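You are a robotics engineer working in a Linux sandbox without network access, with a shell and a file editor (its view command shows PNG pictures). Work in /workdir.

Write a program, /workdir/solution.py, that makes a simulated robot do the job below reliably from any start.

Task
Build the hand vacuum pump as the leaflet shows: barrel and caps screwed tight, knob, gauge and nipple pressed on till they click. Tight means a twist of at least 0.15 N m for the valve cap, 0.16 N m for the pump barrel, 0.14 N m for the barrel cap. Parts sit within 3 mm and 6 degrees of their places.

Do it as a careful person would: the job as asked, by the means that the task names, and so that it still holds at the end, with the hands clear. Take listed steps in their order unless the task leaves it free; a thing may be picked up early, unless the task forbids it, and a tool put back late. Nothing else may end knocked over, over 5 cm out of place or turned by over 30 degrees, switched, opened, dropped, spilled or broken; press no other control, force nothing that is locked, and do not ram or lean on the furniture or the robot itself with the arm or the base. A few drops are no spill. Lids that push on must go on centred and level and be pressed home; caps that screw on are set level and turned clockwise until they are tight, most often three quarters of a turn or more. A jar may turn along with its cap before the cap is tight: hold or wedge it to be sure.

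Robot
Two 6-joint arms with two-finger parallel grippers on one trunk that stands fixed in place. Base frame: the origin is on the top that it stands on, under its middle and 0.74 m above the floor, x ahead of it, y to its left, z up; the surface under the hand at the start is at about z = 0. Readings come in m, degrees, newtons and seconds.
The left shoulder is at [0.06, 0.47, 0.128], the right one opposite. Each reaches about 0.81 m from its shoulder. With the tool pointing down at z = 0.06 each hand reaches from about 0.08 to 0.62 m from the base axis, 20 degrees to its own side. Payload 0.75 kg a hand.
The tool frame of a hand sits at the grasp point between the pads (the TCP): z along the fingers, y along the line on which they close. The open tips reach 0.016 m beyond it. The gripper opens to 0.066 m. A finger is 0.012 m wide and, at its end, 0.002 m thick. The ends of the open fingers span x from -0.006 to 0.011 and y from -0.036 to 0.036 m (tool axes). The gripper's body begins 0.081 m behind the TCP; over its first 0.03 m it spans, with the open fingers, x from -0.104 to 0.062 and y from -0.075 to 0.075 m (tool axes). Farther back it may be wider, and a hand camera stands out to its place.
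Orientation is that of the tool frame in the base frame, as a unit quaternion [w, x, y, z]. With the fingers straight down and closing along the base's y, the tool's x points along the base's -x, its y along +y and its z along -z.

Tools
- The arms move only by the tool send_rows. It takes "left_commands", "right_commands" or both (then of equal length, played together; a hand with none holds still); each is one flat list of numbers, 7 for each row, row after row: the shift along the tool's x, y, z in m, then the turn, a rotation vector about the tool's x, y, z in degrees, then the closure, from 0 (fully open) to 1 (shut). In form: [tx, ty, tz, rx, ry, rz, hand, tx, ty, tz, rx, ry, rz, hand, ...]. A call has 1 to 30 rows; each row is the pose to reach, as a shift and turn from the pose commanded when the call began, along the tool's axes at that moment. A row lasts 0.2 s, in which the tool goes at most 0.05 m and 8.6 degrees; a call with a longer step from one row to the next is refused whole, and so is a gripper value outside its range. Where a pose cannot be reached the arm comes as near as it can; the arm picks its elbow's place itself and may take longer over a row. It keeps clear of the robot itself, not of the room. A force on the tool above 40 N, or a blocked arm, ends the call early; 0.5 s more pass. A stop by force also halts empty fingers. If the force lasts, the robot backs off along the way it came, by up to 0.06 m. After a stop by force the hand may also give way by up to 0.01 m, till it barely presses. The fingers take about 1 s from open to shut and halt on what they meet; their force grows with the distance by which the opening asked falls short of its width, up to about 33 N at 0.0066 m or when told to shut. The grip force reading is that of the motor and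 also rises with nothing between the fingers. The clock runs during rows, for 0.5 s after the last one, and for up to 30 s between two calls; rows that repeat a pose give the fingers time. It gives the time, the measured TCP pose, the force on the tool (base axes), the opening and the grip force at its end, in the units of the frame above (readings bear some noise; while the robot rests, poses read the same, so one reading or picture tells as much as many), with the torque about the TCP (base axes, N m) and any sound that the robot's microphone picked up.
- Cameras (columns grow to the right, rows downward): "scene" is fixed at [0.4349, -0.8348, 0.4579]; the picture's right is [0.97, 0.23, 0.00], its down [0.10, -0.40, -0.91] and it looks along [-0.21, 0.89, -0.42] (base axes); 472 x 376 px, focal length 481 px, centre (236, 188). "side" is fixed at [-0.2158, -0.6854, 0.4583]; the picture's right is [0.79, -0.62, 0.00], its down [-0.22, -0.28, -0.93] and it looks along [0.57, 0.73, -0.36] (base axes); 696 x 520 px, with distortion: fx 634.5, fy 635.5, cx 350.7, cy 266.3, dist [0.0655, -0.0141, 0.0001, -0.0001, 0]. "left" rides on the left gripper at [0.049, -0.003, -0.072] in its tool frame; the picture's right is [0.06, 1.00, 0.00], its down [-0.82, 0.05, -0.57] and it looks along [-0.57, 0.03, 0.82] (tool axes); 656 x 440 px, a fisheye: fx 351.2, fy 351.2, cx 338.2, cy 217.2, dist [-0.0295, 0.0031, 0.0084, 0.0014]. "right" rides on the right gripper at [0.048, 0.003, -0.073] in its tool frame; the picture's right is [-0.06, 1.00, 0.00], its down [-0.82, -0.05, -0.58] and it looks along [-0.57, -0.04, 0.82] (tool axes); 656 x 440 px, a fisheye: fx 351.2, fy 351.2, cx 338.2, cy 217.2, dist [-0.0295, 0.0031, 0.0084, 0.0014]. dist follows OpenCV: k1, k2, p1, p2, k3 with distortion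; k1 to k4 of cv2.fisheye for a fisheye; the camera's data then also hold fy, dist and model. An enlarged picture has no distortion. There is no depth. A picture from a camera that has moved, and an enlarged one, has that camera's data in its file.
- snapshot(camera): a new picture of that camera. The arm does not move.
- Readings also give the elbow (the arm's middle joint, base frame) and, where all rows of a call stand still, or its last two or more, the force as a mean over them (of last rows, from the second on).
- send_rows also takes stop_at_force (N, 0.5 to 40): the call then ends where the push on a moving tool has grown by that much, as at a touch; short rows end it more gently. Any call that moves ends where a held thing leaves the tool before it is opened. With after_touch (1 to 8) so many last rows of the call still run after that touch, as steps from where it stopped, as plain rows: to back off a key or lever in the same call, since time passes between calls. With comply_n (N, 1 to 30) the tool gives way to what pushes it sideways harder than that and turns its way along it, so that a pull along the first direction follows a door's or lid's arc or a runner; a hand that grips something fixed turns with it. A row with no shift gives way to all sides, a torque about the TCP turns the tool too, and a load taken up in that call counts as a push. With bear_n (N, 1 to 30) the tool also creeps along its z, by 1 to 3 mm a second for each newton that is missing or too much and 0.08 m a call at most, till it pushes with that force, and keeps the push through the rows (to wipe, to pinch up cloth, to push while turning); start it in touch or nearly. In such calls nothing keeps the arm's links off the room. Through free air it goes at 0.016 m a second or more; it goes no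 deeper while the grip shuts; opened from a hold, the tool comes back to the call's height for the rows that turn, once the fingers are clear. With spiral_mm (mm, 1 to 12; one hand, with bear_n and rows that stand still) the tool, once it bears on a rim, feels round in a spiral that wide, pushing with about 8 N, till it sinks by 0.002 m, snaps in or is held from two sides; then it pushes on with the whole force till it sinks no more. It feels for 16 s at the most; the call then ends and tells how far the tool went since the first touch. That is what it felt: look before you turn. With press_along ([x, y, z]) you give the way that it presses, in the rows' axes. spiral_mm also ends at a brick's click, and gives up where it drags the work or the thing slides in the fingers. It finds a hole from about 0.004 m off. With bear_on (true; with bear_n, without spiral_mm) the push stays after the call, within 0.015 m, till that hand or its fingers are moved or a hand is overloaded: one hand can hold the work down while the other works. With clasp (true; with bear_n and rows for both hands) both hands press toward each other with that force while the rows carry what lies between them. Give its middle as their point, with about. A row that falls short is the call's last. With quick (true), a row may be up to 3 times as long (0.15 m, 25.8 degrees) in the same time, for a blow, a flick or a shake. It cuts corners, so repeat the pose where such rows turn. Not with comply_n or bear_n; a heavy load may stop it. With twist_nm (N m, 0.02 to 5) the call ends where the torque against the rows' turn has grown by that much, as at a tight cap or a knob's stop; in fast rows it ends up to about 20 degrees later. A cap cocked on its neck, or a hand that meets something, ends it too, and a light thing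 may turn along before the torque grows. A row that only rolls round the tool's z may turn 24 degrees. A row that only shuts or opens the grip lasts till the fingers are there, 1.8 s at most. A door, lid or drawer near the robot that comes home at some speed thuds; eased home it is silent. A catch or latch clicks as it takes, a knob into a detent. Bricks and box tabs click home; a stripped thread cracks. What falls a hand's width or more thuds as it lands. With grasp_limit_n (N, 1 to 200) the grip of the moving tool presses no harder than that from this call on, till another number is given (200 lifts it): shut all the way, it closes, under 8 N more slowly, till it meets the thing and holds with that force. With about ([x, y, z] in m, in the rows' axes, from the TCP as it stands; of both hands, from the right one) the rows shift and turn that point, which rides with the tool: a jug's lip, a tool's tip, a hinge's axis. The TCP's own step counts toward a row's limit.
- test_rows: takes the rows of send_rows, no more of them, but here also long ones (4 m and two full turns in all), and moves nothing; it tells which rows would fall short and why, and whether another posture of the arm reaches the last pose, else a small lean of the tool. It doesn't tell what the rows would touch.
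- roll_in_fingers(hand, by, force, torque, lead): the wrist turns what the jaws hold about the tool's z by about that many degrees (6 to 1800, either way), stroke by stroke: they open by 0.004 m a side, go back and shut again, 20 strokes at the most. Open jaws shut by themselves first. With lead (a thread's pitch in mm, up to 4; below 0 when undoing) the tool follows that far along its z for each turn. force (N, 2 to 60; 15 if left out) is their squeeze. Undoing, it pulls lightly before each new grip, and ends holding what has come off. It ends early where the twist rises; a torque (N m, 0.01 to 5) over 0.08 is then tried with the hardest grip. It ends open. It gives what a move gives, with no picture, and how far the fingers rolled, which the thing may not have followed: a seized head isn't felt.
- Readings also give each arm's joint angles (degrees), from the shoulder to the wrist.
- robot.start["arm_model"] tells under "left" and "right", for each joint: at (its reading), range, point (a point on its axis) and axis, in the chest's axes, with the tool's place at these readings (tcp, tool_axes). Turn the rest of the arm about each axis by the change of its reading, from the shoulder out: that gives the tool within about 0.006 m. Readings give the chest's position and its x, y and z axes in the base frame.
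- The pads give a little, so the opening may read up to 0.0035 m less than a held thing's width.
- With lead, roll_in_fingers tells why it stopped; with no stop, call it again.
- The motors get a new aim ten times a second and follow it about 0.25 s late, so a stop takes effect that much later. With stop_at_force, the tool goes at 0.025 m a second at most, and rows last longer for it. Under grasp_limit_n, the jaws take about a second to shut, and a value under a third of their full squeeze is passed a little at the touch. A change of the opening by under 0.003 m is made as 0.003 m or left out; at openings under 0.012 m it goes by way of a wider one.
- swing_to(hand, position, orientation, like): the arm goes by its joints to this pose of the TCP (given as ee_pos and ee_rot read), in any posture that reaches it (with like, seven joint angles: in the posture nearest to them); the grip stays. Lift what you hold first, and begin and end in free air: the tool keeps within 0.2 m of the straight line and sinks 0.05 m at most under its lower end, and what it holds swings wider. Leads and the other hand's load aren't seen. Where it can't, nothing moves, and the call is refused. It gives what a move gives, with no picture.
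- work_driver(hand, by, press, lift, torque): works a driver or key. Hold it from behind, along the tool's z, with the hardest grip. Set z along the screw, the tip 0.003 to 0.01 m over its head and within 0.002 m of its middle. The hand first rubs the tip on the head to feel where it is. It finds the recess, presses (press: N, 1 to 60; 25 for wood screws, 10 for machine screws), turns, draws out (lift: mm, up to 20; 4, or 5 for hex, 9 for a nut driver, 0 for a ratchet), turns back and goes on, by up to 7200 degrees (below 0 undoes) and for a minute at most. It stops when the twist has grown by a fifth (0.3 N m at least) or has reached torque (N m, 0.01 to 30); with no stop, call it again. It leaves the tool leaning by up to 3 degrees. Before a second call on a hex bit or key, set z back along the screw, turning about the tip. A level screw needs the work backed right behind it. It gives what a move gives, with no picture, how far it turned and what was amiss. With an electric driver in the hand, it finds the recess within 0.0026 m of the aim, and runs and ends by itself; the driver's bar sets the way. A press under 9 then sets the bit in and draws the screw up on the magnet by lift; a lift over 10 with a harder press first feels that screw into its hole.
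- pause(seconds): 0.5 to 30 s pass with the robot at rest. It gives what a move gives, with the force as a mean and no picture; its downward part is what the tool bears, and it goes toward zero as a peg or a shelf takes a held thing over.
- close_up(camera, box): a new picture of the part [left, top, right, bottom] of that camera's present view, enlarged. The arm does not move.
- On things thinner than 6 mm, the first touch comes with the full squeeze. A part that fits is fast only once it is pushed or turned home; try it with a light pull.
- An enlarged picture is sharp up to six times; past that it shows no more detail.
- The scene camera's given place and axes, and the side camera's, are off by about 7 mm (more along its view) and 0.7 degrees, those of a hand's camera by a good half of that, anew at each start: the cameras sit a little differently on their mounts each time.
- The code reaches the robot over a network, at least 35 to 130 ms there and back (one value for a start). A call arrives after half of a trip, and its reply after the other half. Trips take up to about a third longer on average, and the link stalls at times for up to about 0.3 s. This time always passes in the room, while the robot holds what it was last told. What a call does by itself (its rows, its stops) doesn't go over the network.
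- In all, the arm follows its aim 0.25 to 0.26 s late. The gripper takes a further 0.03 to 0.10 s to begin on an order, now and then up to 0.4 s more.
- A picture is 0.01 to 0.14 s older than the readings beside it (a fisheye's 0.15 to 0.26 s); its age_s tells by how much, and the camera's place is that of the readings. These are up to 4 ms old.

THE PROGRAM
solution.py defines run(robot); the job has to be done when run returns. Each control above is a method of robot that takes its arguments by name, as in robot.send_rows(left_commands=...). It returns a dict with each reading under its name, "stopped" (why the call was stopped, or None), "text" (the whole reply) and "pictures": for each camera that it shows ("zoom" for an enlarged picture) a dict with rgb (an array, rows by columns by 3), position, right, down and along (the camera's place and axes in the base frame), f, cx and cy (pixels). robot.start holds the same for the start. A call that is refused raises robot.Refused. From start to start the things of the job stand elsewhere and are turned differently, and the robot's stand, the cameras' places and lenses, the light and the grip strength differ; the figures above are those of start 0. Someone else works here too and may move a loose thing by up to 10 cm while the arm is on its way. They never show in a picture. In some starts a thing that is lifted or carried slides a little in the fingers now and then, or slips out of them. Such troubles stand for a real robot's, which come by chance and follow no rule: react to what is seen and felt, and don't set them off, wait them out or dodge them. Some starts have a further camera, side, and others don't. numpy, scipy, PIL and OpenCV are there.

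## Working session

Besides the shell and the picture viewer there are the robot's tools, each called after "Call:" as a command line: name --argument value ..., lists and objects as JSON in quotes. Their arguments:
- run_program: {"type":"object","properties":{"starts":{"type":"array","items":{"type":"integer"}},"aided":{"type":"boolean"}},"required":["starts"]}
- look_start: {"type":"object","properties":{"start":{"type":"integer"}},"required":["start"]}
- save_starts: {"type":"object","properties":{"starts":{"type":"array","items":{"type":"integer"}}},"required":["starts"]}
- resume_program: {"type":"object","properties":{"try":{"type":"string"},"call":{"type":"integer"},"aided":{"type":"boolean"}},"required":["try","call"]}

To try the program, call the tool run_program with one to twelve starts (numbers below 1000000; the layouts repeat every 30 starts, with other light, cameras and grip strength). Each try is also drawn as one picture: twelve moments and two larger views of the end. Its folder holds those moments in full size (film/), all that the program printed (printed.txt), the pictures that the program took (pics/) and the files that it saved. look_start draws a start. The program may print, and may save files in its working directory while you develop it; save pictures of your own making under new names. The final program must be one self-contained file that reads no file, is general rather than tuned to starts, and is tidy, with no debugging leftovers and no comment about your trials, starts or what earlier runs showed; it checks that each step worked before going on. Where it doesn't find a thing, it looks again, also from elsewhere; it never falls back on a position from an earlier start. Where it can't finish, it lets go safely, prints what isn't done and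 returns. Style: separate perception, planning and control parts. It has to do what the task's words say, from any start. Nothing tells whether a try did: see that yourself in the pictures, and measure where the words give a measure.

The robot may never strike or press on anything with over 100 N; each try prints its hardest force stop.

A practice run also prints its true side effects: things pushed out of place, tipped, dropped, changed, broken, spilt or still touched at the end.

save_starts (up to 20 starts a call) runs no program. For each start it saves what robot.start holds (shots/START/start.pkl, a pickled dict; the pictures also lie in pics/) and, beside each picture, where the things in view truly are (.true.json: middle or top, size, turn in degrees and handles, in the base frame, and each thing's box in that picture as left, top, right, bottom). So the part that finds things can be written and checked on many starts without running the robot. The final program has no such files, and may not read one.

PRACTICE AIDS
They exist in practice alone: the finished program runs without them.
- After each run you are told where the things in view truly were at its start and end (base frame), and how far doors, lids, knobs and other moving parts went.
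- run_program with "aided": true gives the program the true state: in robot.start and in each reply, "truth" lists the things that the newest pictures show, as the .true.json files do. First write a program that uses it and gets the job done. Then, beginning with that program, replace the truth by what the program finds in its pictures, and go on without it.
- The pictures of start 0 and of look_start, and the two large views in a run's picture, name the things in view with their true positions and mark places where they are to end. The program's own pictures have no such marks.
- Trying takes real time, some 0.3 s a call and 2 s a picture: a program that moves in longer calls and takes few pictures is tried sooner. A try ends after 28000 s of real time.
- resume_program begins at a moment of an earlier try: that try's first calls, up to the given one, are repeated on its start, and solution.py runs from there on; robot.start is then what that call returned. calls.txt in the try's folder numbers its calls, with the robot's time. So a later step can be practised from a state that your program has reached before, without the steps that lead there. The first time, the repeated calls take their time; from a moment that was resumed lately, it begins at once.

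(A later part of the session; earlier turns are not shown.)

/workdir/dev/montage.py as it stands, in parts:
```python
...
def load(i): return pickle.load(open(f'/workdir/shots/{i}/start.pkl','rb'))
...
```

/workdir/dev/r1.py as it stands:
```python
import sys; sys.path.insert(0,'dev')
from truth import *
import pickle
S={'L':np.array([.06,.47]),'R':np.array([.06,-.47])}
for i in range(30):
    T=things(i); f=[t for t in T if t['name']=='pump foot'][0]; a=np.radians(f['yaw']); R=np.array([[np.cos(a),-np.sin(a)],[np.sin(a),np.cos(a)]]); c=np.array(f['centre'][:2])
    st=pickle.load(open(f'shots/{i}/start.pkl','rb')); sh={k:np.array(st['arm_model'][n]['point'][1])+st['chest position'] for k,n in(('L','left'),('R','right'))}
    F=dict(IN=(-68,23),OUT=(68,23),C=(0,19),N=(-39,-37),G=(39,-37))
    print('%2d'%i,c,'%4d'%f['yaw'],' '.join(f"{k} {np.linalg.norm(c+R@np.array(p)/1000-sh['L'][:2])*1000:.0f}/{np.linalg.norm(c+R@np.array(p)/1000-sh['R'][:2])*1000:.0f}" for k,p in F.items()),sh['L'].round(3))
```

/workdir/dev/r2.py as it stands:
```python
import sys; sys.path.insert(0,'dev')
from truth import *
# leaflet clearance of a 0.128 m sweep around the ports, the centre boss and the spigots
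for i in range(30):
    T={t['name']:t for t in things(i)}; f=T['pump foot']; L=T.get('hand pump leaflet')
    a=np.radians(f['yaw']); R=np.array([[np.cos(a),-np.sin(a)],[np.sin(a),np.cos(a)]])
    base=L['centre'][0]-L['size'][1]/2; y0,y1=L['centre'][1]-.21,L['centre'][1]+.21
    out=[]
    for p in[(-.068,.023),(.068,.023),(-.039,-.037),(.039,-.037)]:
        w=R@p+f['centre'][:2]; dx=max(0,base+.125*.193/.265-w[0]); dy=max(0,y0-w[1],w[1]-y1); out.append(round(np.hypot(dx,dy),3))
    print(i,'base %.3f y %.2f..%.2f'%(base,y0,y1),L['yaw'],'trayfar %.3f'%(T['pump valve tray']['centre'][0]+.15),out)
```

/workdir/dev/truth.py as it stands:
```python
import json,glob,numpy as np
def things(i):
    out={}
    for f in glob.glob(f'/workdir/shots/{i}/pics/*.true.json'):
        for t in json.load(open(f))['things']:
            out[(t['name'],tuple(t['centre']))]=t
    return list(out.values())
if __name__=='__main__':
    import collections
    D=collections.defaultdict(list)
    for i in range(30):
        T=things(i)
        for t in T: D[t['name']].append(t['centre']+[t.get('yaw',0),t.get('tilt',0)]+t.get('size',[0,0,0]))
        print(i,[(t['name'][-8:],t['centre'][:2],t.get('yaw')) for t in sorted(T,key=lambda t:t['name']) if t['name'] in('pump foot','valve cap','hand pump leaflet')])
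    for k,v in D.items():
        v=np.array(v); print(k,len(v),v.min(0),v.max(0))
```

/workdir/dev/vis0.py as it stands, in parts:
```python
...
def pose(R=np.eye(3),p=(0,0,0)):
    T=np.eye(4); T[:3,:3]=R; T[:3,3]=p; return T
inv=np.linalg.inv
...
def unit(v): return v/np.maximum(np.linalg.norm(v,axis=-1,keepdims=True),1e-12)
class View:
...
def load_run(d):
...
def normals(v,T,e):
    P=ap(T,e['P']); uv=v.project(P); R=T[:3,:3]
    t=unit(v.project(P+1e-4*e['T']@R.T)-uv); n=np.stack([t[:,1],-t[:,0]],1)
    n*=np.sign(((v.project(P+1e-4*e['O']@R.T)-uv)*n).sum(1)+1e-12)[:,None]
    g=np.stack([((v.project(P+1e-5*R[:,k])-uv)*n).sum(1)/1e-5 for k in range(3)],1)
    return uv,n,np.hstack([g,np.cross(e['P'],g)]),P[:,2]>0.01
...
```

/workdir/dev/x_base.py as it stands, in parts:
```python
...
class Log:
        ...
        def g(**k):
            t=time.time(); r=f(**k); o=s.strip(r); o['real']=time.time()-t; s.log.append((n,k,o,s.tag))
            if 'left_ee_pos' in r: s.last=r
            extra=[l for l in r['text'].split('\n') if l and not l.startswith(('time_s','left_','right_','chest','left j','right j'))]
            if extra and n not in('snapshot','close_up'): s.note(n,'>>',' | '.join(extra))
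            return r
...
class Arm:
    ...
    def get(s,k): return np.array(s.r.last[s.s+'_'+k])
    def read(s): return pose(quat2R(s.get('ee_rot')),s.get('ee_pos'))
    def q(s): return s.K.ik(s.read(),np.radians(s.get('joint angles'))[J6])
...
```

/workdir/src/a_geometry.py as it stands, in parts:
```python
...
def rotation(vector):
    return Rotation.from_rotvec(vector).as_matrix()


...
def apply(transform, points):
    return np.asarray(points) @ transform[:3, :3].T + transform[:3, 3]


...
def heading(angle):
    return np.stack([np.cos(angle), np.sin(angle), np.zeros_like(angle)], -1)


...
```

View /workdir/dev/img/a.png

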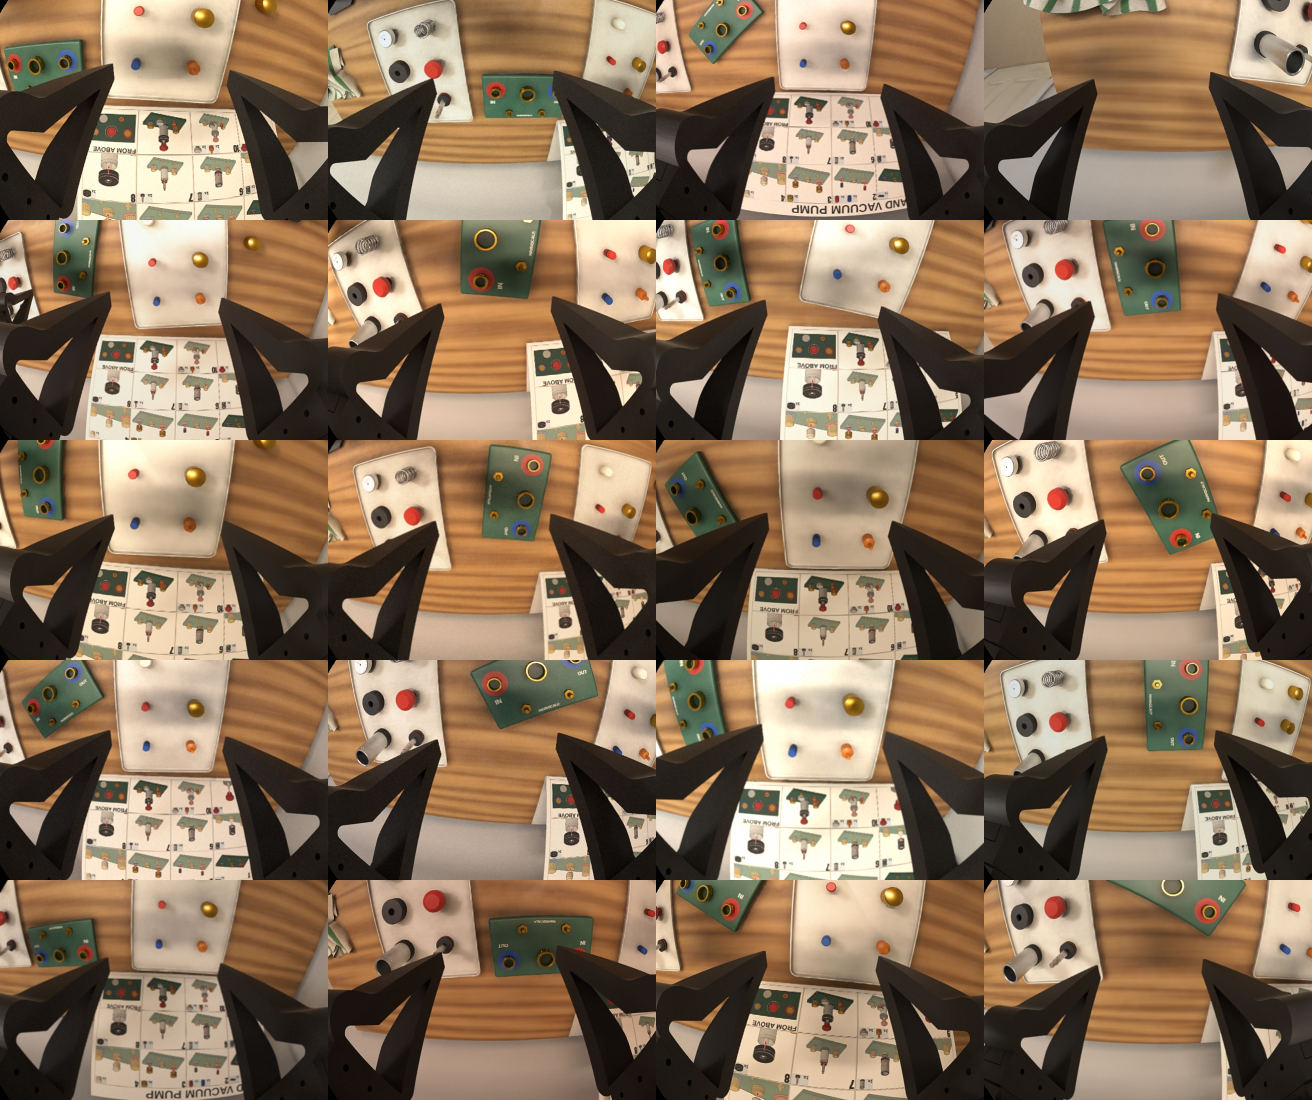

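```bash
cd /workdir; sed -i "s/    a=np.radians(f\['yaw'\]); R=/    if L is None: print(i,'no leaflet'); continue\n    a=np.radians(f['yaw']); R=/; s/out.append(round(np.hypot(dx,dy),3))/out.append(round(float(np.hypot(dx,dy)),3))/" dev/r2.py; python3 dev/r2.py; python3 dev/r1.py; python3 - <<'E'
import pickle,numpy as np
for i in range(0,30,2):
    s=pickle.load(open(f'/workdir/shots/{i}/start.pkl','rb'))
    print(i,s['left_ee_pos'],s['right_ee_pos'],s['chest position'],s['arm_model']['left']['point'][1],s['left_gripper_width'],s['right_joint angles'])
E
```

```text
0 base 0.530 y 0.05..0.47 -90.0 trayfar 0.512 [0.252, 0.194, 0.188, 0.144]
1 base 0.530 y 0.00..0.42 -90.0 trayfar 0.520 [0.338, 0.233, 0.351, 0.298]
2 base 0.530 y -0.05..0.37 -90.0 trayfar 0.520 [0.316, 0.222, 0.26, 0.195]
3 no leaflet
4 base 0.480 y 0.05..0.47 -90.0 trayfar 0.470 [0.22, 0.328, 0.205, 0.276]
5 base 0.530 y 0.15..0.57 -90.0 trayfar 0.520 [0.289, 0.369, 0.253, 0.306]
6 base 0.485 y 0.02..0.44 -91.0 trayfar 0.453 [0.256, 0.382, 0.263, 0.339]
7 base 0.530 y 0.00..0.42 -90.0 trayfar 0.520 [0.217, 0.275, 0.282, 0.309]
8 base 0.480 y 0.05..0.47 -90.0 trayfar 0.470 [0.216, 0.351, 0.261, 0.335]
9 base 0.486 y 0.06..0.48 -91.0 trayfar 0.446 [0.345, 0.219, 0.341, 0.275]
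10 base 0.530 y 0.10..0.52 -90.0 trayfar 0.518 [0.35, 0.227, 0.349, 0.285]
11 base 0.530 y 0.15..0.57 -90.0 trayfar 0.520 [0.285, 0.24, 0.325, 0.303]
12 base 0.535 y 0.06..0.48 -91.0 trayfar 0.503 [0.366, 0.236, 0.357, 0.288]
13 base 0.488 y 0.03..0.45 -90.0 trayfar 0.470 [0.176, 0.311, 0.203, 0.281]
14 no leaflet
15 base 0.530 y 0.00..0.42 -90.0 trayfar 0.520 [0.186, 0.322, 0.223, 0.299]
16 base 0.530 y 0.15..0.57 -90.0 trayfar 0.520 [0.254, 0.287, 0.315, 0.331]
17 base 0.480 y 0.05..0.47 -90.0 trayfar 0.467 [0.234, 0.232, 0.168, 0.167]
18 base 0.530 y 0.00..0.42 -90.0 trayfar 0.512 [0.311, 0.348, 0.255, 0.281]
19 base 0.534 y -0.05..0.37 -90.0 trayfar 0.514 [0.306, 0.299, 0.359, 0.355]
20 base 0.485 y 0.06..0.48 -90.0 trayfar 0.470 [0.261, 0.36, 0.238, 0.304]
21 base 0.530 y -0.05..0.37 -90.0 trayfar 0.518 [0.357, 0.221, 0.336, 0.261]
22 base 0.530 y -0.05..0.37 -90.0 trayfar 0.520 [0.175, 0.259, 0.242, 0.282]
23 base 0.480 y 0.05..0.47 -90.0 trayfar 0.461 [0.307, 0.211, 0.325, 0.277]
24 base 0.480 y 0.05..0.47 -90.0 trayfar 0.470 [0.153, 0.222, 0.218, 0.25]
25 base 0.528 y 0.12..0.54 -88.0 trayfar 0.504 [0.363, 0.234, 0.323, 0.246]
26 base 0.480 y 0.00..0.42 -90.0 trayfar 0.470 [0.157, 0.233, 0.223, 0.258]
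27 base 0.480 y 0.05..0.47 -90.0 trayfar 0.464 [0.239, 0.343, 0.304, 0.357]
28 base 0.482 y 0.01..0.43 -89.0 trayfar 0.452 [0.372, 0.279, 0.313, 0.252]
29 base 0.484 y 0.04..0.46 -91.0 trayfar 0.456 [0.274, 0.298, 0.214, 0.232]
 0 [ 0.449 -0.039]   88 IN 681/514 OUT 574/621 C 629/568 N 694/577 G 636/634 [0.06  0.47  0.128]
 1 [ 0.343 -0.104]  -22 IN 575/472 OUT 678/507 C 628/481 N 638/417 G 694/440 [0.06  0.47  0.128]
 2 [ 0.381 -0.114]   56 IN 681/409 OUT 617/544 C 650/477 N 717/448 G 684/524 [0.06  0.47  0.128]
 3 [0.284 0.041]  -53 IN 413/613 OUT 548/549 C 481/574 N 454/547 G 529/507 [0.06  0.47  0.128]
 4 [ 0.346 -0.075]  177 IN 672/510 OUT 605/434 C 632/472 N 606/540 G 564/500 [0.06  0.47  0.128]
 5 [0.329 0.06 ]  146 IN 562/567 OUT 439/584 C 498/576 N 514/628 G 441/637 [0.06  0.47  0.128]
 6 [ 0.268 -0.007]  168 IN 580/505 OUT 504/475 C 536/489 N 516/553 G 468/538 [0.06  0.47  0.128]
 7 [ 0.375 -0.079]  -96 IN 594/572 OUT 702/461 C 644/513 N 580/517 G 645/449 [0.06  0.47  0.128]
 8 [0.287 0.008] -159 IN 548/566 OUT 536/465 C 534/516 N 483/583 G 476/529 [0.06  0.47  0.128]
 9 [ 0.326 -0.083]    4 IN 570/450 OUT 622/531 C 596/485 N 636/416 G 663/468 [0.06  0.47  0.128]
10 [ 0.344 -0.006]   -7 IN 496/541 OUT 582/595 C 539/561 N 562/495 G 607/529 [0.06  0.47  0.128]
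11 [0.351 0.094]  -60 IN 412/692 OUT 546/621 C 478/651 N 433/627 G 511/582 [0.06  0.47  0.128]
12 [ 0.329 -0.02 ]   -6 IN 503/521 OUT 583/576 C 543/542 N 570/475 G 612/510 [0.06  0.47  0.128]
13 [ 0.353 -0.055] -163 IN 641/551 OUT 614/441 C 620/497 N 575/561 G 558/503 [0.06  0.47  0.128]
14 [0.348 0.085]   87 IN 522/554 OUT 415/679 C 469/618 N 534/607 G 477/676 [0.06  0.47  0.128]
15 [ 0.38  -0.081] -156 IN 671/557 OUT 657/433 C 656/495 N 606/555 G 597/488 [0.06  0.47  0.128]
16 [0.346 0.08 ]  -89 IN 445/691 OUT 553/574 C 495/629 N 431/639 G 497/568 [0.06  0.47  0.128]
17 [ 0.38  -0.007]  106 IN 634/503 OUT 503/592 C 569/548 N 623/569 G 551/616 [0.06  0.47  0.128]
18 [ 0.325 -0.05 ]  117 IN 652/445 OUT 516/516 C 584/480 N 624/511 G 546/549 [0.06  0.47  0.128]
19 [ 0.314 -0.115]  -76 IN 576/499 OUT 709/415 C 641/451 N 594/437 G 672/383 [0.06  0.47  0.128]
20 [ 0.291 -0.001]  153 IN 593/503 OUT 488/505 C 536/504 N 536/561 G 471/562 [0.06  0.47  0.128]
21 [ 0.335 -0.101]    2 IN 588/441 OUT 644/522 C 617/475 N 654/407 G 684/459 [0.06  0.47  0.128]
22 [ 0.404 -0.12 ] -108 IN 658/562 OUT 746/443 C 697/500 N 629/512 G 683/440 [0.06  0.47  0.128]
23 [ 0.31  -0.022]  -32 IN 482/544 OUT 601/537 C 542/532 N 540/480 G 605/476 [0.06  0.47  0.128]
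24 [ 0.401 -0.051]  -88 IN 579/607 OUT 693/508 C 633/553 N 570/548 G 639/487 [0.06  0.47  0.128]
25 [0.35  0.011]   36 IN 529/510 OUT 520/633 C 524/569 N 583/512 G 579/585 [0.06  0.47  0.128]
26 [ 0.376 -0.064] -104 IN 592/586 OUT 686/464 C 634/523 N 567/538 G 625/464 [0.06  0.47  0.128]
27 [ 0.279 -0.028] -122 IN 529/560 OUT 603/424 C 560/492 N 492/537 G 538/460 [0.06  0.47  0.128]
28 [ 0.274 -0.054]   55 IN 588/405 OUT 512/539 C 550/471 N 618/425 G 578/503 [0.06  0.47  0.128]
29 [ 0.323 -0.003]  111 IN 606/476 OUT 471/566 C 539/521 N 586/542 G 510/589 [0.06  0.47  0.128]
0 [0.3724, 0.1883, 0.2154] [0.2704, -0.0994, 0.2772] [0.0, 0.0001, 0.128] [0.06, 0.47, 0.0] 0.066 [60.4, 16.1, 0.0, 58.9, 0.1, 106.2, 60.0]
2 [0.3205, 0.1471, 0.2151] [0.3192, -0.1507, 0.2703] [-0.0001, 0.0001, 0.1282] [0.06, 0.47, 0.0] 0.0659 [50.9, 12.3, 0.0, 65.9, 0.1, 103.1, 50.6]
4 [0.2946, 0.1965, 0.2841] [0.3444, -0.0724, 0.2362] [-0.0001, -0.0, 0.1279] [0.06, 0.47, 0.0] 0.066 [54.4, 30.6, 0.0, 44.0, 0.1, 106.6, 53.8]
6 [0.2798, 0.2175, 0.2931] [0.2874, -0.0094, 0.214] [-0.0001, 0.0, 0.128] [0.06, 0.47, 0.0] 0.0661 [63.7, 37.6, 0.0, 36.1, 0.1, 107.6, 63.2]
8 [0.2879, 0.206, 0.2941] [0.3467, -0.0535, 0.2138] [-0.0, -0.0001, 0.1282] [0.06, 0.47, 0.0] 0.0659 [55.4, 34.6, 0.0, 41.4, 0.1, 105.4, 54.9]
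10 [0.3076, 0.2847, 0.3287] [0.3492, -0.0364, 0.2132] [0.0001, 0.0, 0.1278] [0.06, 0.47, 0.0] 0.066 [56.3, 41.4, 0.0, 29.3, 0.0, 110.7, 55.7]
12 [0.3462, 0.2341, 0.2163] [0.2795, -0.0663, 0.2688] [0.0, 0.0, 0.128] [0.06, 0.47, 0.0] 0.066 [61.5, 24.4, 0.0, 47.8, 0.0, 109.0, 61.0]
14 [0.2939, 0.3576, 0.263] [0.3947, -0.4709, 0.2022] [0.0001, 0.0, 0.1279] [0.06, 0.47, 0.0] 0.0659 [-0.1, -3.7, 0.0, 99.3, 0.0, 85.5, -0.3]
16 [0.3356, 0.3196, 0.306] [0.2874, -0.0002, 0.213] [-0.0002, -0.0, 0.1282] [0.06, 0.47, 0.0] 0.0659 [64.1, 41.7, 0.0, 28.7, 0.1, 111.0, 63.6]
18 [0.3039, 0.1817, 0.2756] [0.3346, -0.1082, 0.239] [-0.0, -0.0001, 0.1279] [0.06, 0.47, 0.0] 0.066 [52.8, 21.1, 0.0, 58.9, 0.1, 101.4, 52.2]
20 [0.3476, 0.2331, 0.2442] [0.3438, -0.0695, 0.2137] [0.0, 0.0001, 0.1281] [0.06, 0.47, 0.0] 0.0659 [54.6, 29.7, 0.0, 49.9, 0.2, 101.8, 54.0]
22 [0.3239, 0.1406, 0.2148] [0.3048, -0.1784, 0.2747] [0.0, -0.0001, 0.1281] [0.06, 0.47, 0.0] 0.066 [50.0, 5.8, 0.0, 73.8, 0.0, 101.5, 49.7]
24 [0.2972, 0.1927, 0.2974] [0.33, -0.1222, 0.2422] [0.0001, -0.0001, 0.1282] [0.06, 0.47, 0.0] 0.0661 [52.2, 17.8, 0.0, 63.3, 0.0, 100.3, 51.7]
26 [0.3712, 0.1919, 0.2153] [0.3173, -0.1531, 0.2156] [-0.0001, 0.0, 0.128] [0.06, 0.47, 0.0] 0.066 [50.9, 10.4, 0.0, 79.1, 0.0, 91.8, 50.4]
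28 [0.3722, 0.1893, 0.2152] [0.3266, -0.132, 0.2153] [-0.0001, -0.0001, 0.1281] [0.06, 0.47, 0.0] 0.066 [51.8, 15.0, 0.0, 72.6, 0.0, 93.7, 51.3]
```

```bash
cd /workdir; ls runs/008_start10 runs/008_start10/pics | head -30; ls runs/008_start10/pics | wc -l; cat runs/020_start10/printed.txt | head; cat runs/020_start10/calls.txt | tail -5; df -h /workdir | tail -1; du -sh runs; python3 - <<'E'
import sys; sys.path.insert(0,'dev')
from vis0 import *
L,V=load_run('runs/008_start10')
z=[x for x in V if x['cam']=='zoom'][12]; print(z['args'],{k:v for k,v in z['pic'].items() if k!='rgb'}); print(z['reply'].keys())
print(z['reply'].get('truth'))
for n,k,r,t in L[:12]: print(n,list(r['pictures']),round(r.get('real',0),2),r.get('time_s'))
E
```

```text
runs/008_start10:
calls.txt
film
film.png
log.pkl
pics
printed.txt
solution.py

runs/008_start10/pics:
000_left.json
000_left.png
000_right.json
000_right.png
000_scene.json
000_scene.png
000_side.json
000_side.png
004_right.json
004_right.png
005_zoom.json
005_zoom.png
006_zoom.json
006_zoom.png
008_zoom.json
008_zoom.png
013_right.json
013_right.png
014_zoom.json
014_zoom.png
90
326 436.9 s send_rows
327 438.0 s send_rows
328 439.4 s send_rows
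329 439.4 s snapshot
330 441.6 s send_rows
/dev/vda        252G  1.8G   80G   3% /
218M	runs
{'camera': 'right', 'box': [334, 167, 419, 252]} {'position': array([ 0.1345, -0.0496,  0.0691]), 'right': array([0.6081, 0.7924, 0.0481]), 'down': array([ 0.1043, -0.1398,  0.9847]), 'along': array([ 0.7869, -0.5938, -0.1677]), 'f': 2447.2, 'cx': 53.4, 'cy': 383.6, 'age_s': 0.186}
dict_keys(['stopped', 'text', '6.97 times; it has an f, cx and cy of its own', 'pictures', 'real'])
None
start ['scene', 'right', 'left', 'side'] 0 0.0
send_rows [] 0.68 1.2
send_rows [] 0.86 2.7
send_rows [] 1.18 4.9
snapshot ['right'] 0.77 None
close_up ['zoom'] 0.58 None
close_up ['zoom'] 0.58 None
close_up ['zoom'] 0.52 None
send_rows [] 0.92 6.7
send_rows [] 1.1 8.7
send_rows [] 0.97 10.4
snapshot ['right'] 0.65 None
```

```bash
cd /workdir; cat > src/b_shapes.py <<'E'
# ======================================================================================
# The pump: shapes of its parts and the leaflet's steps
# ======================================================================================

@dataclass
class Marks:
    """Points on a shape: outline points, with the ways along and out, or spots of colour."""
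    points: np.ndarray
    along: np.ndarray
    outward: np.ndarray
    colour: np.ndarray

    @classmethod
    def of(cls, points, along, outward, colour):
        points, along, outward = np.broadcast_arrays(points, along, outward)
        return cls(points, along, outward, np.broadcast_to(colour, len(points)))

    @classmethod
    def join(cls, many):
        return cls(*map(np.concatenate, zip(*(vars(marks).values() for marks in many))))

    def __len__(self):
        return len(self.points)

    def __getitem__(self, chosen):
        return Marks(*(array[chosen] for array in vars(self).values()))

    def moved(self, transform):
        turn = transform[:3, :3].T
        return Marks(apply(transform, self.points), self.along @ turn, self.outward @ turn, self.colour)

    def thinned(self, count):
        return self[np.linspace(0, len(self) - 1, min(count, len(self))).astype(int)]


def spokes(radius, spacing=1.2 * MM):
    count = max(16, int(2 * np.pi * radius / spacing))
    return heading(np.linspace(0, 2 * np.pi, count, endpoint=False))


def circle(centre, radius, colour):
    out = spokes(radius)
    return Marks.of(centre + out * radius, np.cross(UP, out), out, colour)


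def line(start, end, outward, colour, spacing=1.2 * MM):
    count = max(1, int(norm(end - start) / spacing))
    shares = (np.arange(count)[:, None] + 0.5) / count
    return Marks.of(start + shares * (end - start), unit(end - start), outward, colour)


class Lathe:
    """A round body.  Its profile runs in mm from the bottom's middle, out and up, to the top's
    middle, as (radius, height); a colour named among the corners holds from there on."""

    def __init__(self, *profile):
        corners, self.colours, colour = [(0, 0)], [], None
        for entry in profile:
            if isinstance(entry, str):
                colour = entry
            else:
                corners.append(entry)
                self.colours.append(colour)
        self.radii, self.heights = np.array(corners, float).T * MM
        self.normals = unit(np.stack([np.diff(self.heights), -np.diff(self.radii)], 1))
        self.radius, self.height = self.radii.max(), self.heights.max()

    def hides(self, points, eye):
        """Which of the points lie behind this body, as seen from the eye."""
        skin = 0.2 * MM
        walls = np.diff(self.heights) > 1e-6
        low, high = self.heights[:-1][walls], self.heights[1:][walls]
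        slope = np.diff(self.radii)[walls] / (high - low)
        ray = eye - points
        rise = np.where(abs(ray[:, 2:]) < 1e-9, 1e-9, ray[:, 2:])
        enter, leave = np.sort([(low + skin - points[:, 2:]) / rise,
                                (high - skin - points[:, 2:]) / rise], axis=0).clip(0, 1)
        radius, growth = self.radii[:-1][walls] - skin + slope * (points[:, 2:] - low), slope * rise
        a = (ray[:, :2] ** 2).sum(1, keepdims=True) - growth ** 2
        b = (points[:, :2] * ray[:, :2]).sum(1, keepdims=True) - radius * growth
        c = (points[:, :2] ** 2).sum(1, keepdims=True) - radius ** 2
        deepest = np.clip(-b / np.where(abs(a) < 1e-12, 1e-12, a), enter, leave)
        inside = np.min([a * t * t + 2 * b * t + c for t in (enter, leave, deepest)], axis=0) < 0
        return (inside & (leave > enter)).any(1)

    def faces(self, band, out, points, eye):
        """How squarely a band of the profile faces the eye at these points."""
        return (unit(eye - points) * (out * self.normals[band, 0] + UP * self.normals[band, 1])).sum(1)

    def outline(self, eye):
        """The silhouette and the borders between colours that the eye sees."""
        found = []
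        for band in range(1, len(self.normals)):
            radius, height = self.radii[band], self.heights[band]
            before, after = self.normals[band - 1], self.normals[band]
            ring = circle(UP * height, radius, self.colours[band])
            out = ring.outward
            sees_before, sees_after = (self.faces(k, out, ring.points, eye) > 0 for k in (band - 1, band))
            if before[0] * after[1] > before[1] * after[0]:
                mean = before + after
                found.append(Marks(ring.points, ring.along, out * mean[0] + UP * mean[1],
                                   np.where(sees_after, self.colours[band], self.colours[band - 1])
                                   )[sees_before != sees_after])
            if self.colours[band] != self.colours[band - 1]:
                found.append(Marks.of(ring.points, ring.along, UP * before[0] - out * before[1],
                                      self.colours[band - 1])[sees_before & sees_after])
            if after[0] > 1e-3:
                grazing = (radius - after[1] * (eye[2] - height) / after[0]) / max(norm(eye[:2]), 1e-9)
                for side in (1, -1) if abs(grazing) < 1 else ():
                    out = heading(np.arctan2(eye[1], eye[0]) + side * np.arccos(grazing))
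                    found.append(line(out * radius + UP * height,
                                      out * self.radii[band + 1] + UP * self.heights[band + 1],
                                      out * after[0] + UP * after[1], self.colours[band]))
        marks = Marks.join(found)
        return marks[~self.hides(marks.points, eye)]

    def spots(self, eye):
        """Spots spread over the surface that the eye sees well."""
        found = []
        for band, colour in enumerate(self.colours):
            ends = np.stack([self.radii, self.heights], 1)[band:band + 2]
            count = int(norm(ends[1] - ends[0]) / (2.5 * MM))
            for share in (np.arange(count) + 0.5) / max(count, 1) if colour != "hollow" else ():
                radius, height = ends[0] + share * (ends[1] - ends[0])
                out = spokes(radius, 2.5 * MM)
                points = out * radius + UP * height
                found.append(Marks.of(points, out, out, colour)[self.faces(band, out, points, eye) > 0.45])
        marks = Marks.join(found)
        return marks[~self.hides(marks.points, eye)]


@dataclass(frozen=True, eq=False)
class Part:
    name: str
    shape: Lathe
    grip_width: float
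    grip_height: float          # of the fingertips over the part's bottom


def valve(name, colour):
    return Part(name, Lathe(colour, (5.75, 0), (7.29, 2.26), (7.29, 12.1), "black", (7.29, 14.2), colour,
                            (7.29, 23.55), (5.92, 25.6), (0, 25.6)), 14.6 * MM, 16.5 * MM)


INLET_VALVE = valve("inlet valve", "red")
OUTLET_VALVE = valve("outlet valve", "blue")
VALVE_CAP = Part("valve cap", Lathe(
    "hollow", (12.5, 0), "brass", (15.98, 0), (15.98, 23.5), (15.66, 23.6), (15.66, 27.06), (12.76, 29.4),
    (0, 29.4)), 32 * MM, 10 * MM)
FILTER = Part("air filter", Lathe(
    "cream", (9.7, 0), (11.8, 1.9), (11.8, 22), (8.8, 25.8), (0, 25.8)), 23.6 * MM, 13 * MM)
SPRING = Part("piston spring", Lathe(
    "hollow", (13, 0), "coil", (14.8, 0), (15.5, 0.7), (15.5, 41.3), (14.8, 42), (13, 42), "hollow",
    (0, 42)), 31 * MM, 14 * MM)
BARREL = Part("pump barrel", Lathe(
    "hollow", (17.5, 0), "black", (23.3, 0), (23.3, 17.5), (21.11, 17.5), "steel", (21.11, 89.4),
    (20.3, 90.2), (16.93, 90.2), "hollow", (0, 90.2)), 42.2 * MM, 50 * MM)
PISTON = Part("piston", Lathe(
    "black", (15.56, 0), (16.56, 1), (16.56, 6.05), "orange", (16.56, 9.3), "black", (16.56, 14.2),
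    (5.96, 14.2), "steel", (5.96, 60.2), (4.47, 60.2), (4.47, 72.1), (3.47, 73.3), (0, 73.3)),
    11.9 * MM, 39 * MM)
BARREL_CAP = Part("barrel cap", Lathe(
    "hollow", (22, 0), "black", (25.8, 0), (25.8, 13), (25.3, 13.1), (25.3, 18.4), (24.3, 19.4), (6.2, 19.4),
    "hollow", (0, 19.4)), 51.6 * MM, 5 * MM)
KNOB = Part("pump knob", Lathe(
    "hollow", (4.8, 0), "red", (11.53, 0), (12.13, 0.6), (12.13, 13.7), (20.24, 17.8), (20.24, 28),
    (12.86, 34.3), (0, 34.3)), 40.5 * MM, 10 * MM)
NIPPLE = Part("hose nipple", Lathe(
    "hollow", (4.3, 0), "orange", (11.13, 0), (11.13, 18), (3.9, 21.7), (4.1, 23.2), (4.1, 31), (3.3, 35),
    (0, 35)), 22.3 * MM, 6 * MM)
GAUGE = Part("vacuum gauge", Lathe(
    "hollow", (4.3, 0), "brass", (10.44, 0), (11.04, 0.6), (11.04, 15.5), "steel", (18.7, 15.5), (20, 15.9),
    (20, 28.15), (18.22, 29.4), "white", (0, 29.4)), 40 * MM, 9 * MM)

PLATE = np.array([98.0, 58.8, 18.0]) * MM       # half length, half width and height
IN_PORT, OUT_PORT, MIDDLE, NIPPLE_SPIGOT, GAUGE_SPIGOT = np.array(
    [(-68.1, 23, 0), (68.1, 23, 0), (0, 19, 0), (-38.85, -36.92, 0), (38.85, -36.92, 0)]) * MM


@dataclass(frozen=True, eq=False)
class Step:
    """Heights are those of the part's bottom over the table, on the axis of its site."""
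    part: Part
    site: np.ndarray
    fastening: str              # "set", "push", "screw" or "click"
    clear: float                # over the highest thing at the site
    rim: float                  # where it catches if it is off centre
    rest: float                 # where it rests before it is fastened
    home: float


def step(part, site, fastening, *heights):
    return Step(part, site, fastening, *np.array(heights) * MM)


STEPS = (
    step(INLET_VALVE, IN_PORT, "set", 31.5, 31.5, 18, 18),
    step(OUTLET_VALVE, OUT_PORT, "set", 31.5, 31.5, 18, 18),
    step(VALVE_CAP, IN_PORT, "screw", 43.6, 31.3, 27.8, 20),
    step(VALVE_CAP, OUT_PORT, "screw", 43.6, 31.3, 27.8, 20),
    step(FILTER, MIDDLE, "set", 33.7, 33.7, 23.7, 23.7),
    step(SPRING, MIDDLE, "set", 49.5, 49.5, 34, 34),
    step(BARREL, MIDDLE, "screw", 76, 33.6, 24, 18),
    step(PISTON, MIDDLE, "push", 108.2, 108.2, 76, 76),
    step(BARREL_CAP, MIDDLE, "screw", 149.3, 107, 102.3, 96),
    step(KNOB, MIDDLE, "click", 149.3, 149.3, 139.5, 136),
    step(NIPPLE, NIPPLE_SPIGOT, "click", 35.7, 35.7, 25, 24),
    step(GAUGE, GAUGE_SPIGOT, "click", 35.7, 35.7, 25, 24),
)


@dataclass(eq=False)
class Body:
    """A round body somewhere."""
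    shape: Lathe
    pose: np.ndarray

    def outline(self, eye):
        return self.shape.outline(apply(inv(self.pose), eye)).moved(self.pose)

    def hides(self, points, eye):
        back = inv(self.pose)
        return self.shape.hides(apply(back, points), apply(back, eye))


def boss(site, radius, height, bore):
    return Body(Lathe("brass", (radius, 0), (radius, height - 0.9), (radius - 0.9, height), (bore, height),
                      "hollow", (0, height)), pose(site + UP * PLATE[2]))


class Foot:
    """The green plate with its brass bosses, and the parts that stand firmly on it."""
    RING, NUT, NUT_HEIGHT, FILLET = 21 * MM, 7.7 * MM, 6.25 * MM, 5 * MM
    RINGS = ((IN_PORT, "red"), (OUT_PORT, "blue"))

    def __init__(self):
        spigot = Lathe("brass", (4, 0), (4, 10.25), (2.8, 11.45), (0, 11.45))
        self.bodies = [boss(IN_PORT, 11.46, 13.5, 8.9), boss(OUT_PORT, 11.46, 13.5, 8.9),
                       boss(MIDDLE, 16.42, 15.65, 13.24),
                       *(Body(spigot, pose(site + UP * (PLATE[2] + self.NUT_HEIGHT)))
                         for site in (NIPPLE_SPIGOT, GAUGE_SPIGOT))]
        self.loose_bodies = []

    def plate_outline(self, eye):
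        for out in heading(np.arange(4) * np.pi / 2):
            along = np.cross(UP, out)
            reach, length = abs(out) @ PLATE, abs(along) @ PLATE - 6 * MM
            height = PLATE[2] - self.FILLET if eye @ out < reach else self.FILLET + 3 * MM
            axis = out * (reach - self.FILLET) + UP * height
            sight = np.array([(eye - axis) @ out, (eye - axis) @ UP])
            angle = np.arctan2(sight[1], sight[0]) - np.arccos(min(1, self.FILLET / norm(sight)))
            normal = out * np.cos(angle) + UP * np.sin(angle)
            middle = axis + normal * self.FILLET
            yield line(middle - along * length, middle + along * length, normal, "green", 2 * MM)

    def nut_outline(self, site, eye):
        for out in heading(np.arange(6) * np.pi / 3):
            middle, half = site + out * self.NUT + UP * PLATE[2], np.cross(UP, out) * self.NUT * 0.46
            if (eye - middle) @ out < 0:
                middle = middle + UP * self.NUT_HEIGHT
            yield line(middle - half, middle + half, out, "brass")

    def hides(self, points, eye):
        return np.any([body.hides(points, eye) for body in self.bodies + self.loose_bodies], axis=0)

    def outline(self, eye):
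        marks = Marks.join([*self.plate_outline(eye), *self.nut_outline(NIPPLE_SPIGOT, eye),
                            *self.nut_outline(GAUGE_SPIGOT, eye), *(body.outline(eye) for body in self.bodies),
                            *(circle(site + UP * PLATE[2], self.RING, colour) for site, colour in self.RINGS)])
        return marks[~self.hides(marks.points, eye)]
E
python3 - <<'E'
import pickle,numpy as np,cv2,sys
sys.path.insert(0,'dev')
from vis0 import *
L,V=load_run('runs/018_start10')
print([(x['i'],x['cam'],x['tag']) for x in V])
E
for d in 015 016 017 019 020; do ls runs/${d}_start10/pics/*.png | wc -l; done
```

```text
[(0, 'scene', None), (0, 'right', None), (0, 'left', None), (0, 'side', None), (10, 'left', 'held'), (13, 'left', None), (20, 'left', 'over'), (22, 'left', None), (24, 'left', None), (29, 'left', None), (39, 'right', 'held'), (42, 'right', None), (49, 'right', 'over'), (55, 'right', None), (60, 'right', None), (61, 'right', 'spring'), (70, 'right', 'held'), (73, 'right', None), (80, 'right', 'over'), (89, 'right', None), (91, 'right', None), (94, 'right', None), (95, 'right', 'barrel'), (104, 'right', None), (109, 'right', None), (114, 'right', None), (119, 'right', None), (122, 'right', None)]
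21
22
26
27
18
```

```bash
cd /workdir; cat > src/c_robot.py <<'E'
# ======================================================================================
# The robot: its arms' kinematics and its hands' shape
# ======================================================================================

FULL_OPENING = 66 * MM
POINTING_DOWN = np.diag([-1.0, 1.0, -1.0])


def hand_axes(azimuth, pitch):
    """Fingers that close level and point down, leaning by the pitch toward the azimuth."""
    angles = np.stack(np.broadcast_arrays(azimuth, -np.asarray(pitch)), -1)
    return Rotation.from_euler("ZY", angles).as_matrix() @ POINTING_DOWN


def azimuth_of(tool):
    return np.arctan2(-tool[0, 1], tool[1, 1])


def pitch_of(tool):
    return np.arctan2(-tool[2, 0], -tool[2, 2])


def fingertip_drop(pitch):
    """How far the fingers' lowest corner lies under the TCP."""
    return 16 * MM * np.cos(pitch) + max(11 * MM * np.sin(pitch), -6 * MM * np.sin(pitch))


class Chain:
    """An arm's joints: waist, shoulder, elbow, forearm roll, wrist and roll.  All zero is stretched ahead."""
    AXES = np.eye(3)[[2, 1, 1, 0, 1, 0]]
    STRETCHED = np.array([[0.0, 0, 1], [0, 1, 0], [-1, 0, 0]])
    LOWEST = np.array([-170, -118, 24, -110, 22, -168]) * DEG
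    HIGHEST = np.array([170, 30, 150, 110, 120, 168]) * DEG

    def __init__(self, start, side):
        model = start["arm_model"][side]
        joints = np.array([model["point"][1], model["point"][3], model["point"][5], model["tcp"]])
        self.shoulder = joints[0] + start["chest position"]
        self.upper_arm, self.forearm, self.hand = norm(np.diff(joints, axis=0), axis=1)

    def forward(self, joints):
        """The tool's pose, and how it shifts and turns with each joint."""
        axes, point, hinges, points = np.eye(3), self.shoulder, [], []
        for angle, axis, link in zip(joints, self.AXES, (0, self.upper_arm, 0, self.forearm, 0, self.hand)):
            hinges.append(axes @ axis)
            points.append(point)
            axes = axes @ rotation(axis * angle)
            point = point + axes[:, 0] * link
        return pose(point, axes @ self.STRETCHED), np.hstack([np.cross(hinges, point - np.array(points)), hinges]).T

    def joints(self, tools):
        """The joint angles for tool poses; out of reach, the elbow's angle is zero."""
        wrist = tools[..., :3, 3] - self.hand * tools[..., :3, 2] - self.shoulder
        waist, span = np.arctan2(wrist[..., 1], wrist[..., 0]), norm(wrist, axis=-1)
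        elbow = np.arccos(np.clip((span ** 2 - self.upper_arm ** 2 - self.forearm ** 2)
                                  / (2 * self.upper_arm * self.forearm), -1, 1))
        shoulder = -np.arcsin(wrist[..., 2] / span) - np.arctan2(
            self.forearm * np.sin(elbow), self.upper_arm + self.forearm * np.cos(elbow))
        forearm = Rotation.from_euler("ZY", np.stack([waist, shoulder + elbow], -1)).as_matrix()
        rest = np.swapaxes(forearm, -1, -2) @ tools[..., :3, :3] @ self.STRETCHED.T
        return np.stack([waist, shoulder, elbow, np.arctan2(rest[..., 1, 0], -rest[..., 2, 0]),
                         np.arccos(np.clip(rest[..., 0, 0], -1, 1)),
                         np.arctan2(rest[..., 0, 1], rest[..., 0, 2])], -1)

    def leeway(self, tools):
        """How far the joint nearest to its limit is from it; below zero where a pose can't be taken."""
        joints = self.joints(tools)
        return np.minimum(joints - self.LOWEST, self.HIGHEST - joints).min(-1)

    def bearing(self, points):
        offsets = np.asarray(points) - self.shoulder
        return np.arctan2(offsets[..., 1], offsets[..., 0])


def finger_section(depth):
    """A finger's least x, greatest x and thickness, at a depth behind its tip."""
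    return -6 * MM - 0.10 * depth, 11 * MM + 0.10 * depth, 3 * MM + 0.45 * depth


def hand_hides(points, eye, opening):
    """Which points lie behind the fingers, as seen from the hand's camera (all in the tool frame)."""
    rays = points - eye
    reach = np.minimum(1, 0.13 / norm(rays, axis=-1))
    hidden = np.zeros(points.shape[:-1], bool)
    for share in np.linspace(0.1, 1, 40):
        x, y, z = np.moveaxis(eye + rays * (reach * share)[..., None], -1, 0)
        least, greatest, thickness = finger_section(16 * MM - z)
        beside = abs(y) - opening / 2
        hidden |= ((z < 18 * MM) & (x > least - 2 * MM) & (x < greatest + 2 * MM)
                   & (beside > -0.5 * MM) & (beside < thickness + 2 * MM))
    return hidden


def hand_points(opening):
    """Points on the outside of the fingers, the gripper's body and the camera, in the tool frame."""
    points = []
    for depth in np.linspace(0, 97 * MM, 11):
        least, greatest, thickness = finger_section(depth)
        points += [(x, side * (opening / 2 + y), 16 * MM - depth) for side in (-1, 1)
                   for x in np.linspace(least, greatest, 3) for y in (0, thickness)]
    xs, ys = np.linspace(-104, 62, 9) * MM, np.linspace(-75, 75, 9) * MM
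    for z in np.linspace(-81, -161, 5) * MM:
        points += [(x, y, z) for x in xs for y in ys if z > -0.09 or x in xs[[0, -1]] or y in ys[[0, -1]]]
    camera = np.array([49, 0, -72]) * MM
    return np.vstack([points, camera + 18 * MM * np.vstack([np.eye(3), -np.eye(3), [[0.7, 0, 0.7]]])])
E
cat > dev/load.py <<'E'
import glob,sys,re,pickle,os
def source(files=None,dev=True):
    out=[]
    for f in sorted(glob.glob('/workdir/src/*.py')):
        if files and os.path.basename(f)[0] not in files: continue
        out.append(open(f).read().rstrip('\n')+'\n')
    return '\n\n'.join(out)
def load(g,files=None):
    g['note']=g.get('note',lambda *a,**k:None); g['trace']=g.get('trace',lambda *a,**k:None)
    for f in sorted(glob.glob('/workdir/src/*.py')):
        if files and os.path.basename(f)[0] not in files: continue
        exec(compile(open(f).read(),f,'exec'),g)
    g['np'].set_printoptions(precision=2,suppress=True,linewidth=200,floatmode='fixed',sign=' ')
E
cat > dev/t1.py <<'E'
import sys; sys.path.insert(0,'dev')
import vis0, load, pickle; load.load(globals(),'abc')
L,V=vis0.load_run('runs/018_start10'); L6,V6=vis0.load_run('runs/005_start10')
st=L[0][2]
for side in SIDES:
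    K=Chain(st,side); q=st[side+'_ee_rot']; T=pose(st[side+'_ee_pos'],Rotation.from_quat([*q[1:],q[0]]).as_matrix()); j=K.joints(T)
    print(K.upper_arm,K.forearm,K.hand,j/DEG,st[side+'_joint angles'],abs(K.forward(j)[0]-T).max())
ims=[]
for LL,VV,idx in((L,V,(10,39,70,61,95)),(L6,V6,None)):
  sel=[x for x in VV if x['cam'] in SIDES and (idx is None or x['i'] in idx)]
  if idx is None: sel=sel[-4:]
  for x in sel:
    s=x['cam']; r=[l[2] for l in LL[:x['i']+1] if s+'_ee_pos' in l[2]][-1]; q=r[s+'_ee_rot']; T=pose(r[s+'_ee_pos'],Rotation.from_quat([*q[1:],q[0]]).as_matrix())
    v=vis0.View(x['pic']); M=inv(T)@v.T
    uv=np.stack(np.meshgrid(np.arange(0,656,2),np.arange(0,440,2)),-1); P=apply(M,v.rays(uv))
    m=hand_hides(P,M[:3,3],r[s+'_gripper_width']).astype(np.uint8)
    im=cv2.resize(((x['pic']['rgb'][:,:,::-1]/255)**.6*255).astype(np.uint8),(328,220),interpolation=cv2.INTER_AREA)
    cv2.drawContours(im,cv2.findContours(m,cv2.RETR_LIST,cv2.CHAIN_APPROX_NONE)[0],-1,(0,255,0),1); ims.append(im); print(s,r[s+'_gripper_width'])
cv2.imwrite('dev/img/a.png',np.vstack([np.hstack(ims[k*3:k*3+3]) for k in range(3)]))
E
python3 dev/t1.py; grep -n mount dev/c2.py >/dev/null; python3 dev/c2.py 2>&1 | grep dq
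```

```text
0.305864594224307 0.2999443448375048 0.19973357254102272 [-36.76 -84.60  65.91  -0.10 109.76 -36.80] [36.8, -5.8, 0.0, 77.2, 0.1, 109.7, 36.7] 1.3435975422526614e-16
0.3058383396502145 0.30001429965919957 0.1997617080423573 [ 56.32 -37.23  17.75  -0.04 110.97  55.85] [56.3, 41.4, 0.0, 29.3, 0.0, 110.7, 55.7] 2.5153490401663703e-16
left 0.0222
right 0.0294
right 0.0432
right 0.0411
right 0.066
right 0.0459
right 0.0261
right 0.0129
right 0.0
  dq [-0.44 -0.09  0.34  1.39 -0.13  3.11] mount [ 1.28  0.77 -2.91] [-0.39 -0.22 -0.26] sag [ 0.00  0.00  0.00  0.00  0.00 -0.00] W [ 0.00 -0.04] -0.06916663333030962 gain [ 0.00  0.00  0.00  0.00  0.00  0.00]
  dq [-0.41 -0.60  2.57  1.38 -0.08  3.07] mount [ 1.29  0.82 -2.98] [-0.39 -0.23 -0.27] sag [-0.00  0.07 -0.58  0.05 -0.16  0.00] W [ 0.01 -0.03] -0.135563865085543 gain [ 0.00  0.00  0.00  0.00  0.00  0.00]
  dq [-0.43 -1.25  1.68  1.40  0.11  3.10] mount [ 1.14  0.23 -2.00] [-0.38 -0.21 -0.25] sag [ 0.00  0.13 -0.41  0.01 -0.13  0.00] W [ 0.01 -0.01] -0.11552764055136501 gain [ 0.61 -0.07  0.47 -0.13 -0.01  0.07]
  dq [-0.39 -0.35  0.54  1.83 -0.95 -0.73] mount [ 5.08  0.96 -1.34] [ 0.09  0.26  0.10] sag [ 0.00  0.00  0.00 -0.00 -0.00 -0.00] W [-0.02  0.74] 0.37552283984088963 gain [ 0.00  0.00  0.00  0.00  0.00  0.00]
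  dq [-0.42 -0.90  0.73  1.82 -1.00 -0.69] mount [ 5.06  0.72 -1.12] [ 0.08  0.26  0.10] sag [ 0.00  0.04  0.00  0.26 -0.04  0.00] W [-0.03  0.50] 0.2970742695586367 gain [ 0.00  0.00  0.00  0.00  0.00  0.00]
  dq [-0.49 -0.89  1.11  1.82 -1.07 -0.69] mount [ 5.12  0.12 -0.20] [ 0.08  0.25  0.09] sag [ 0.00  0.01  0.00  0.90 -0.13  0.00] W [-0.01  0.17] 0.1633275510198814 gain [ 0.51  0.31 -0.10  0.47 -0.14 -0.10]
```

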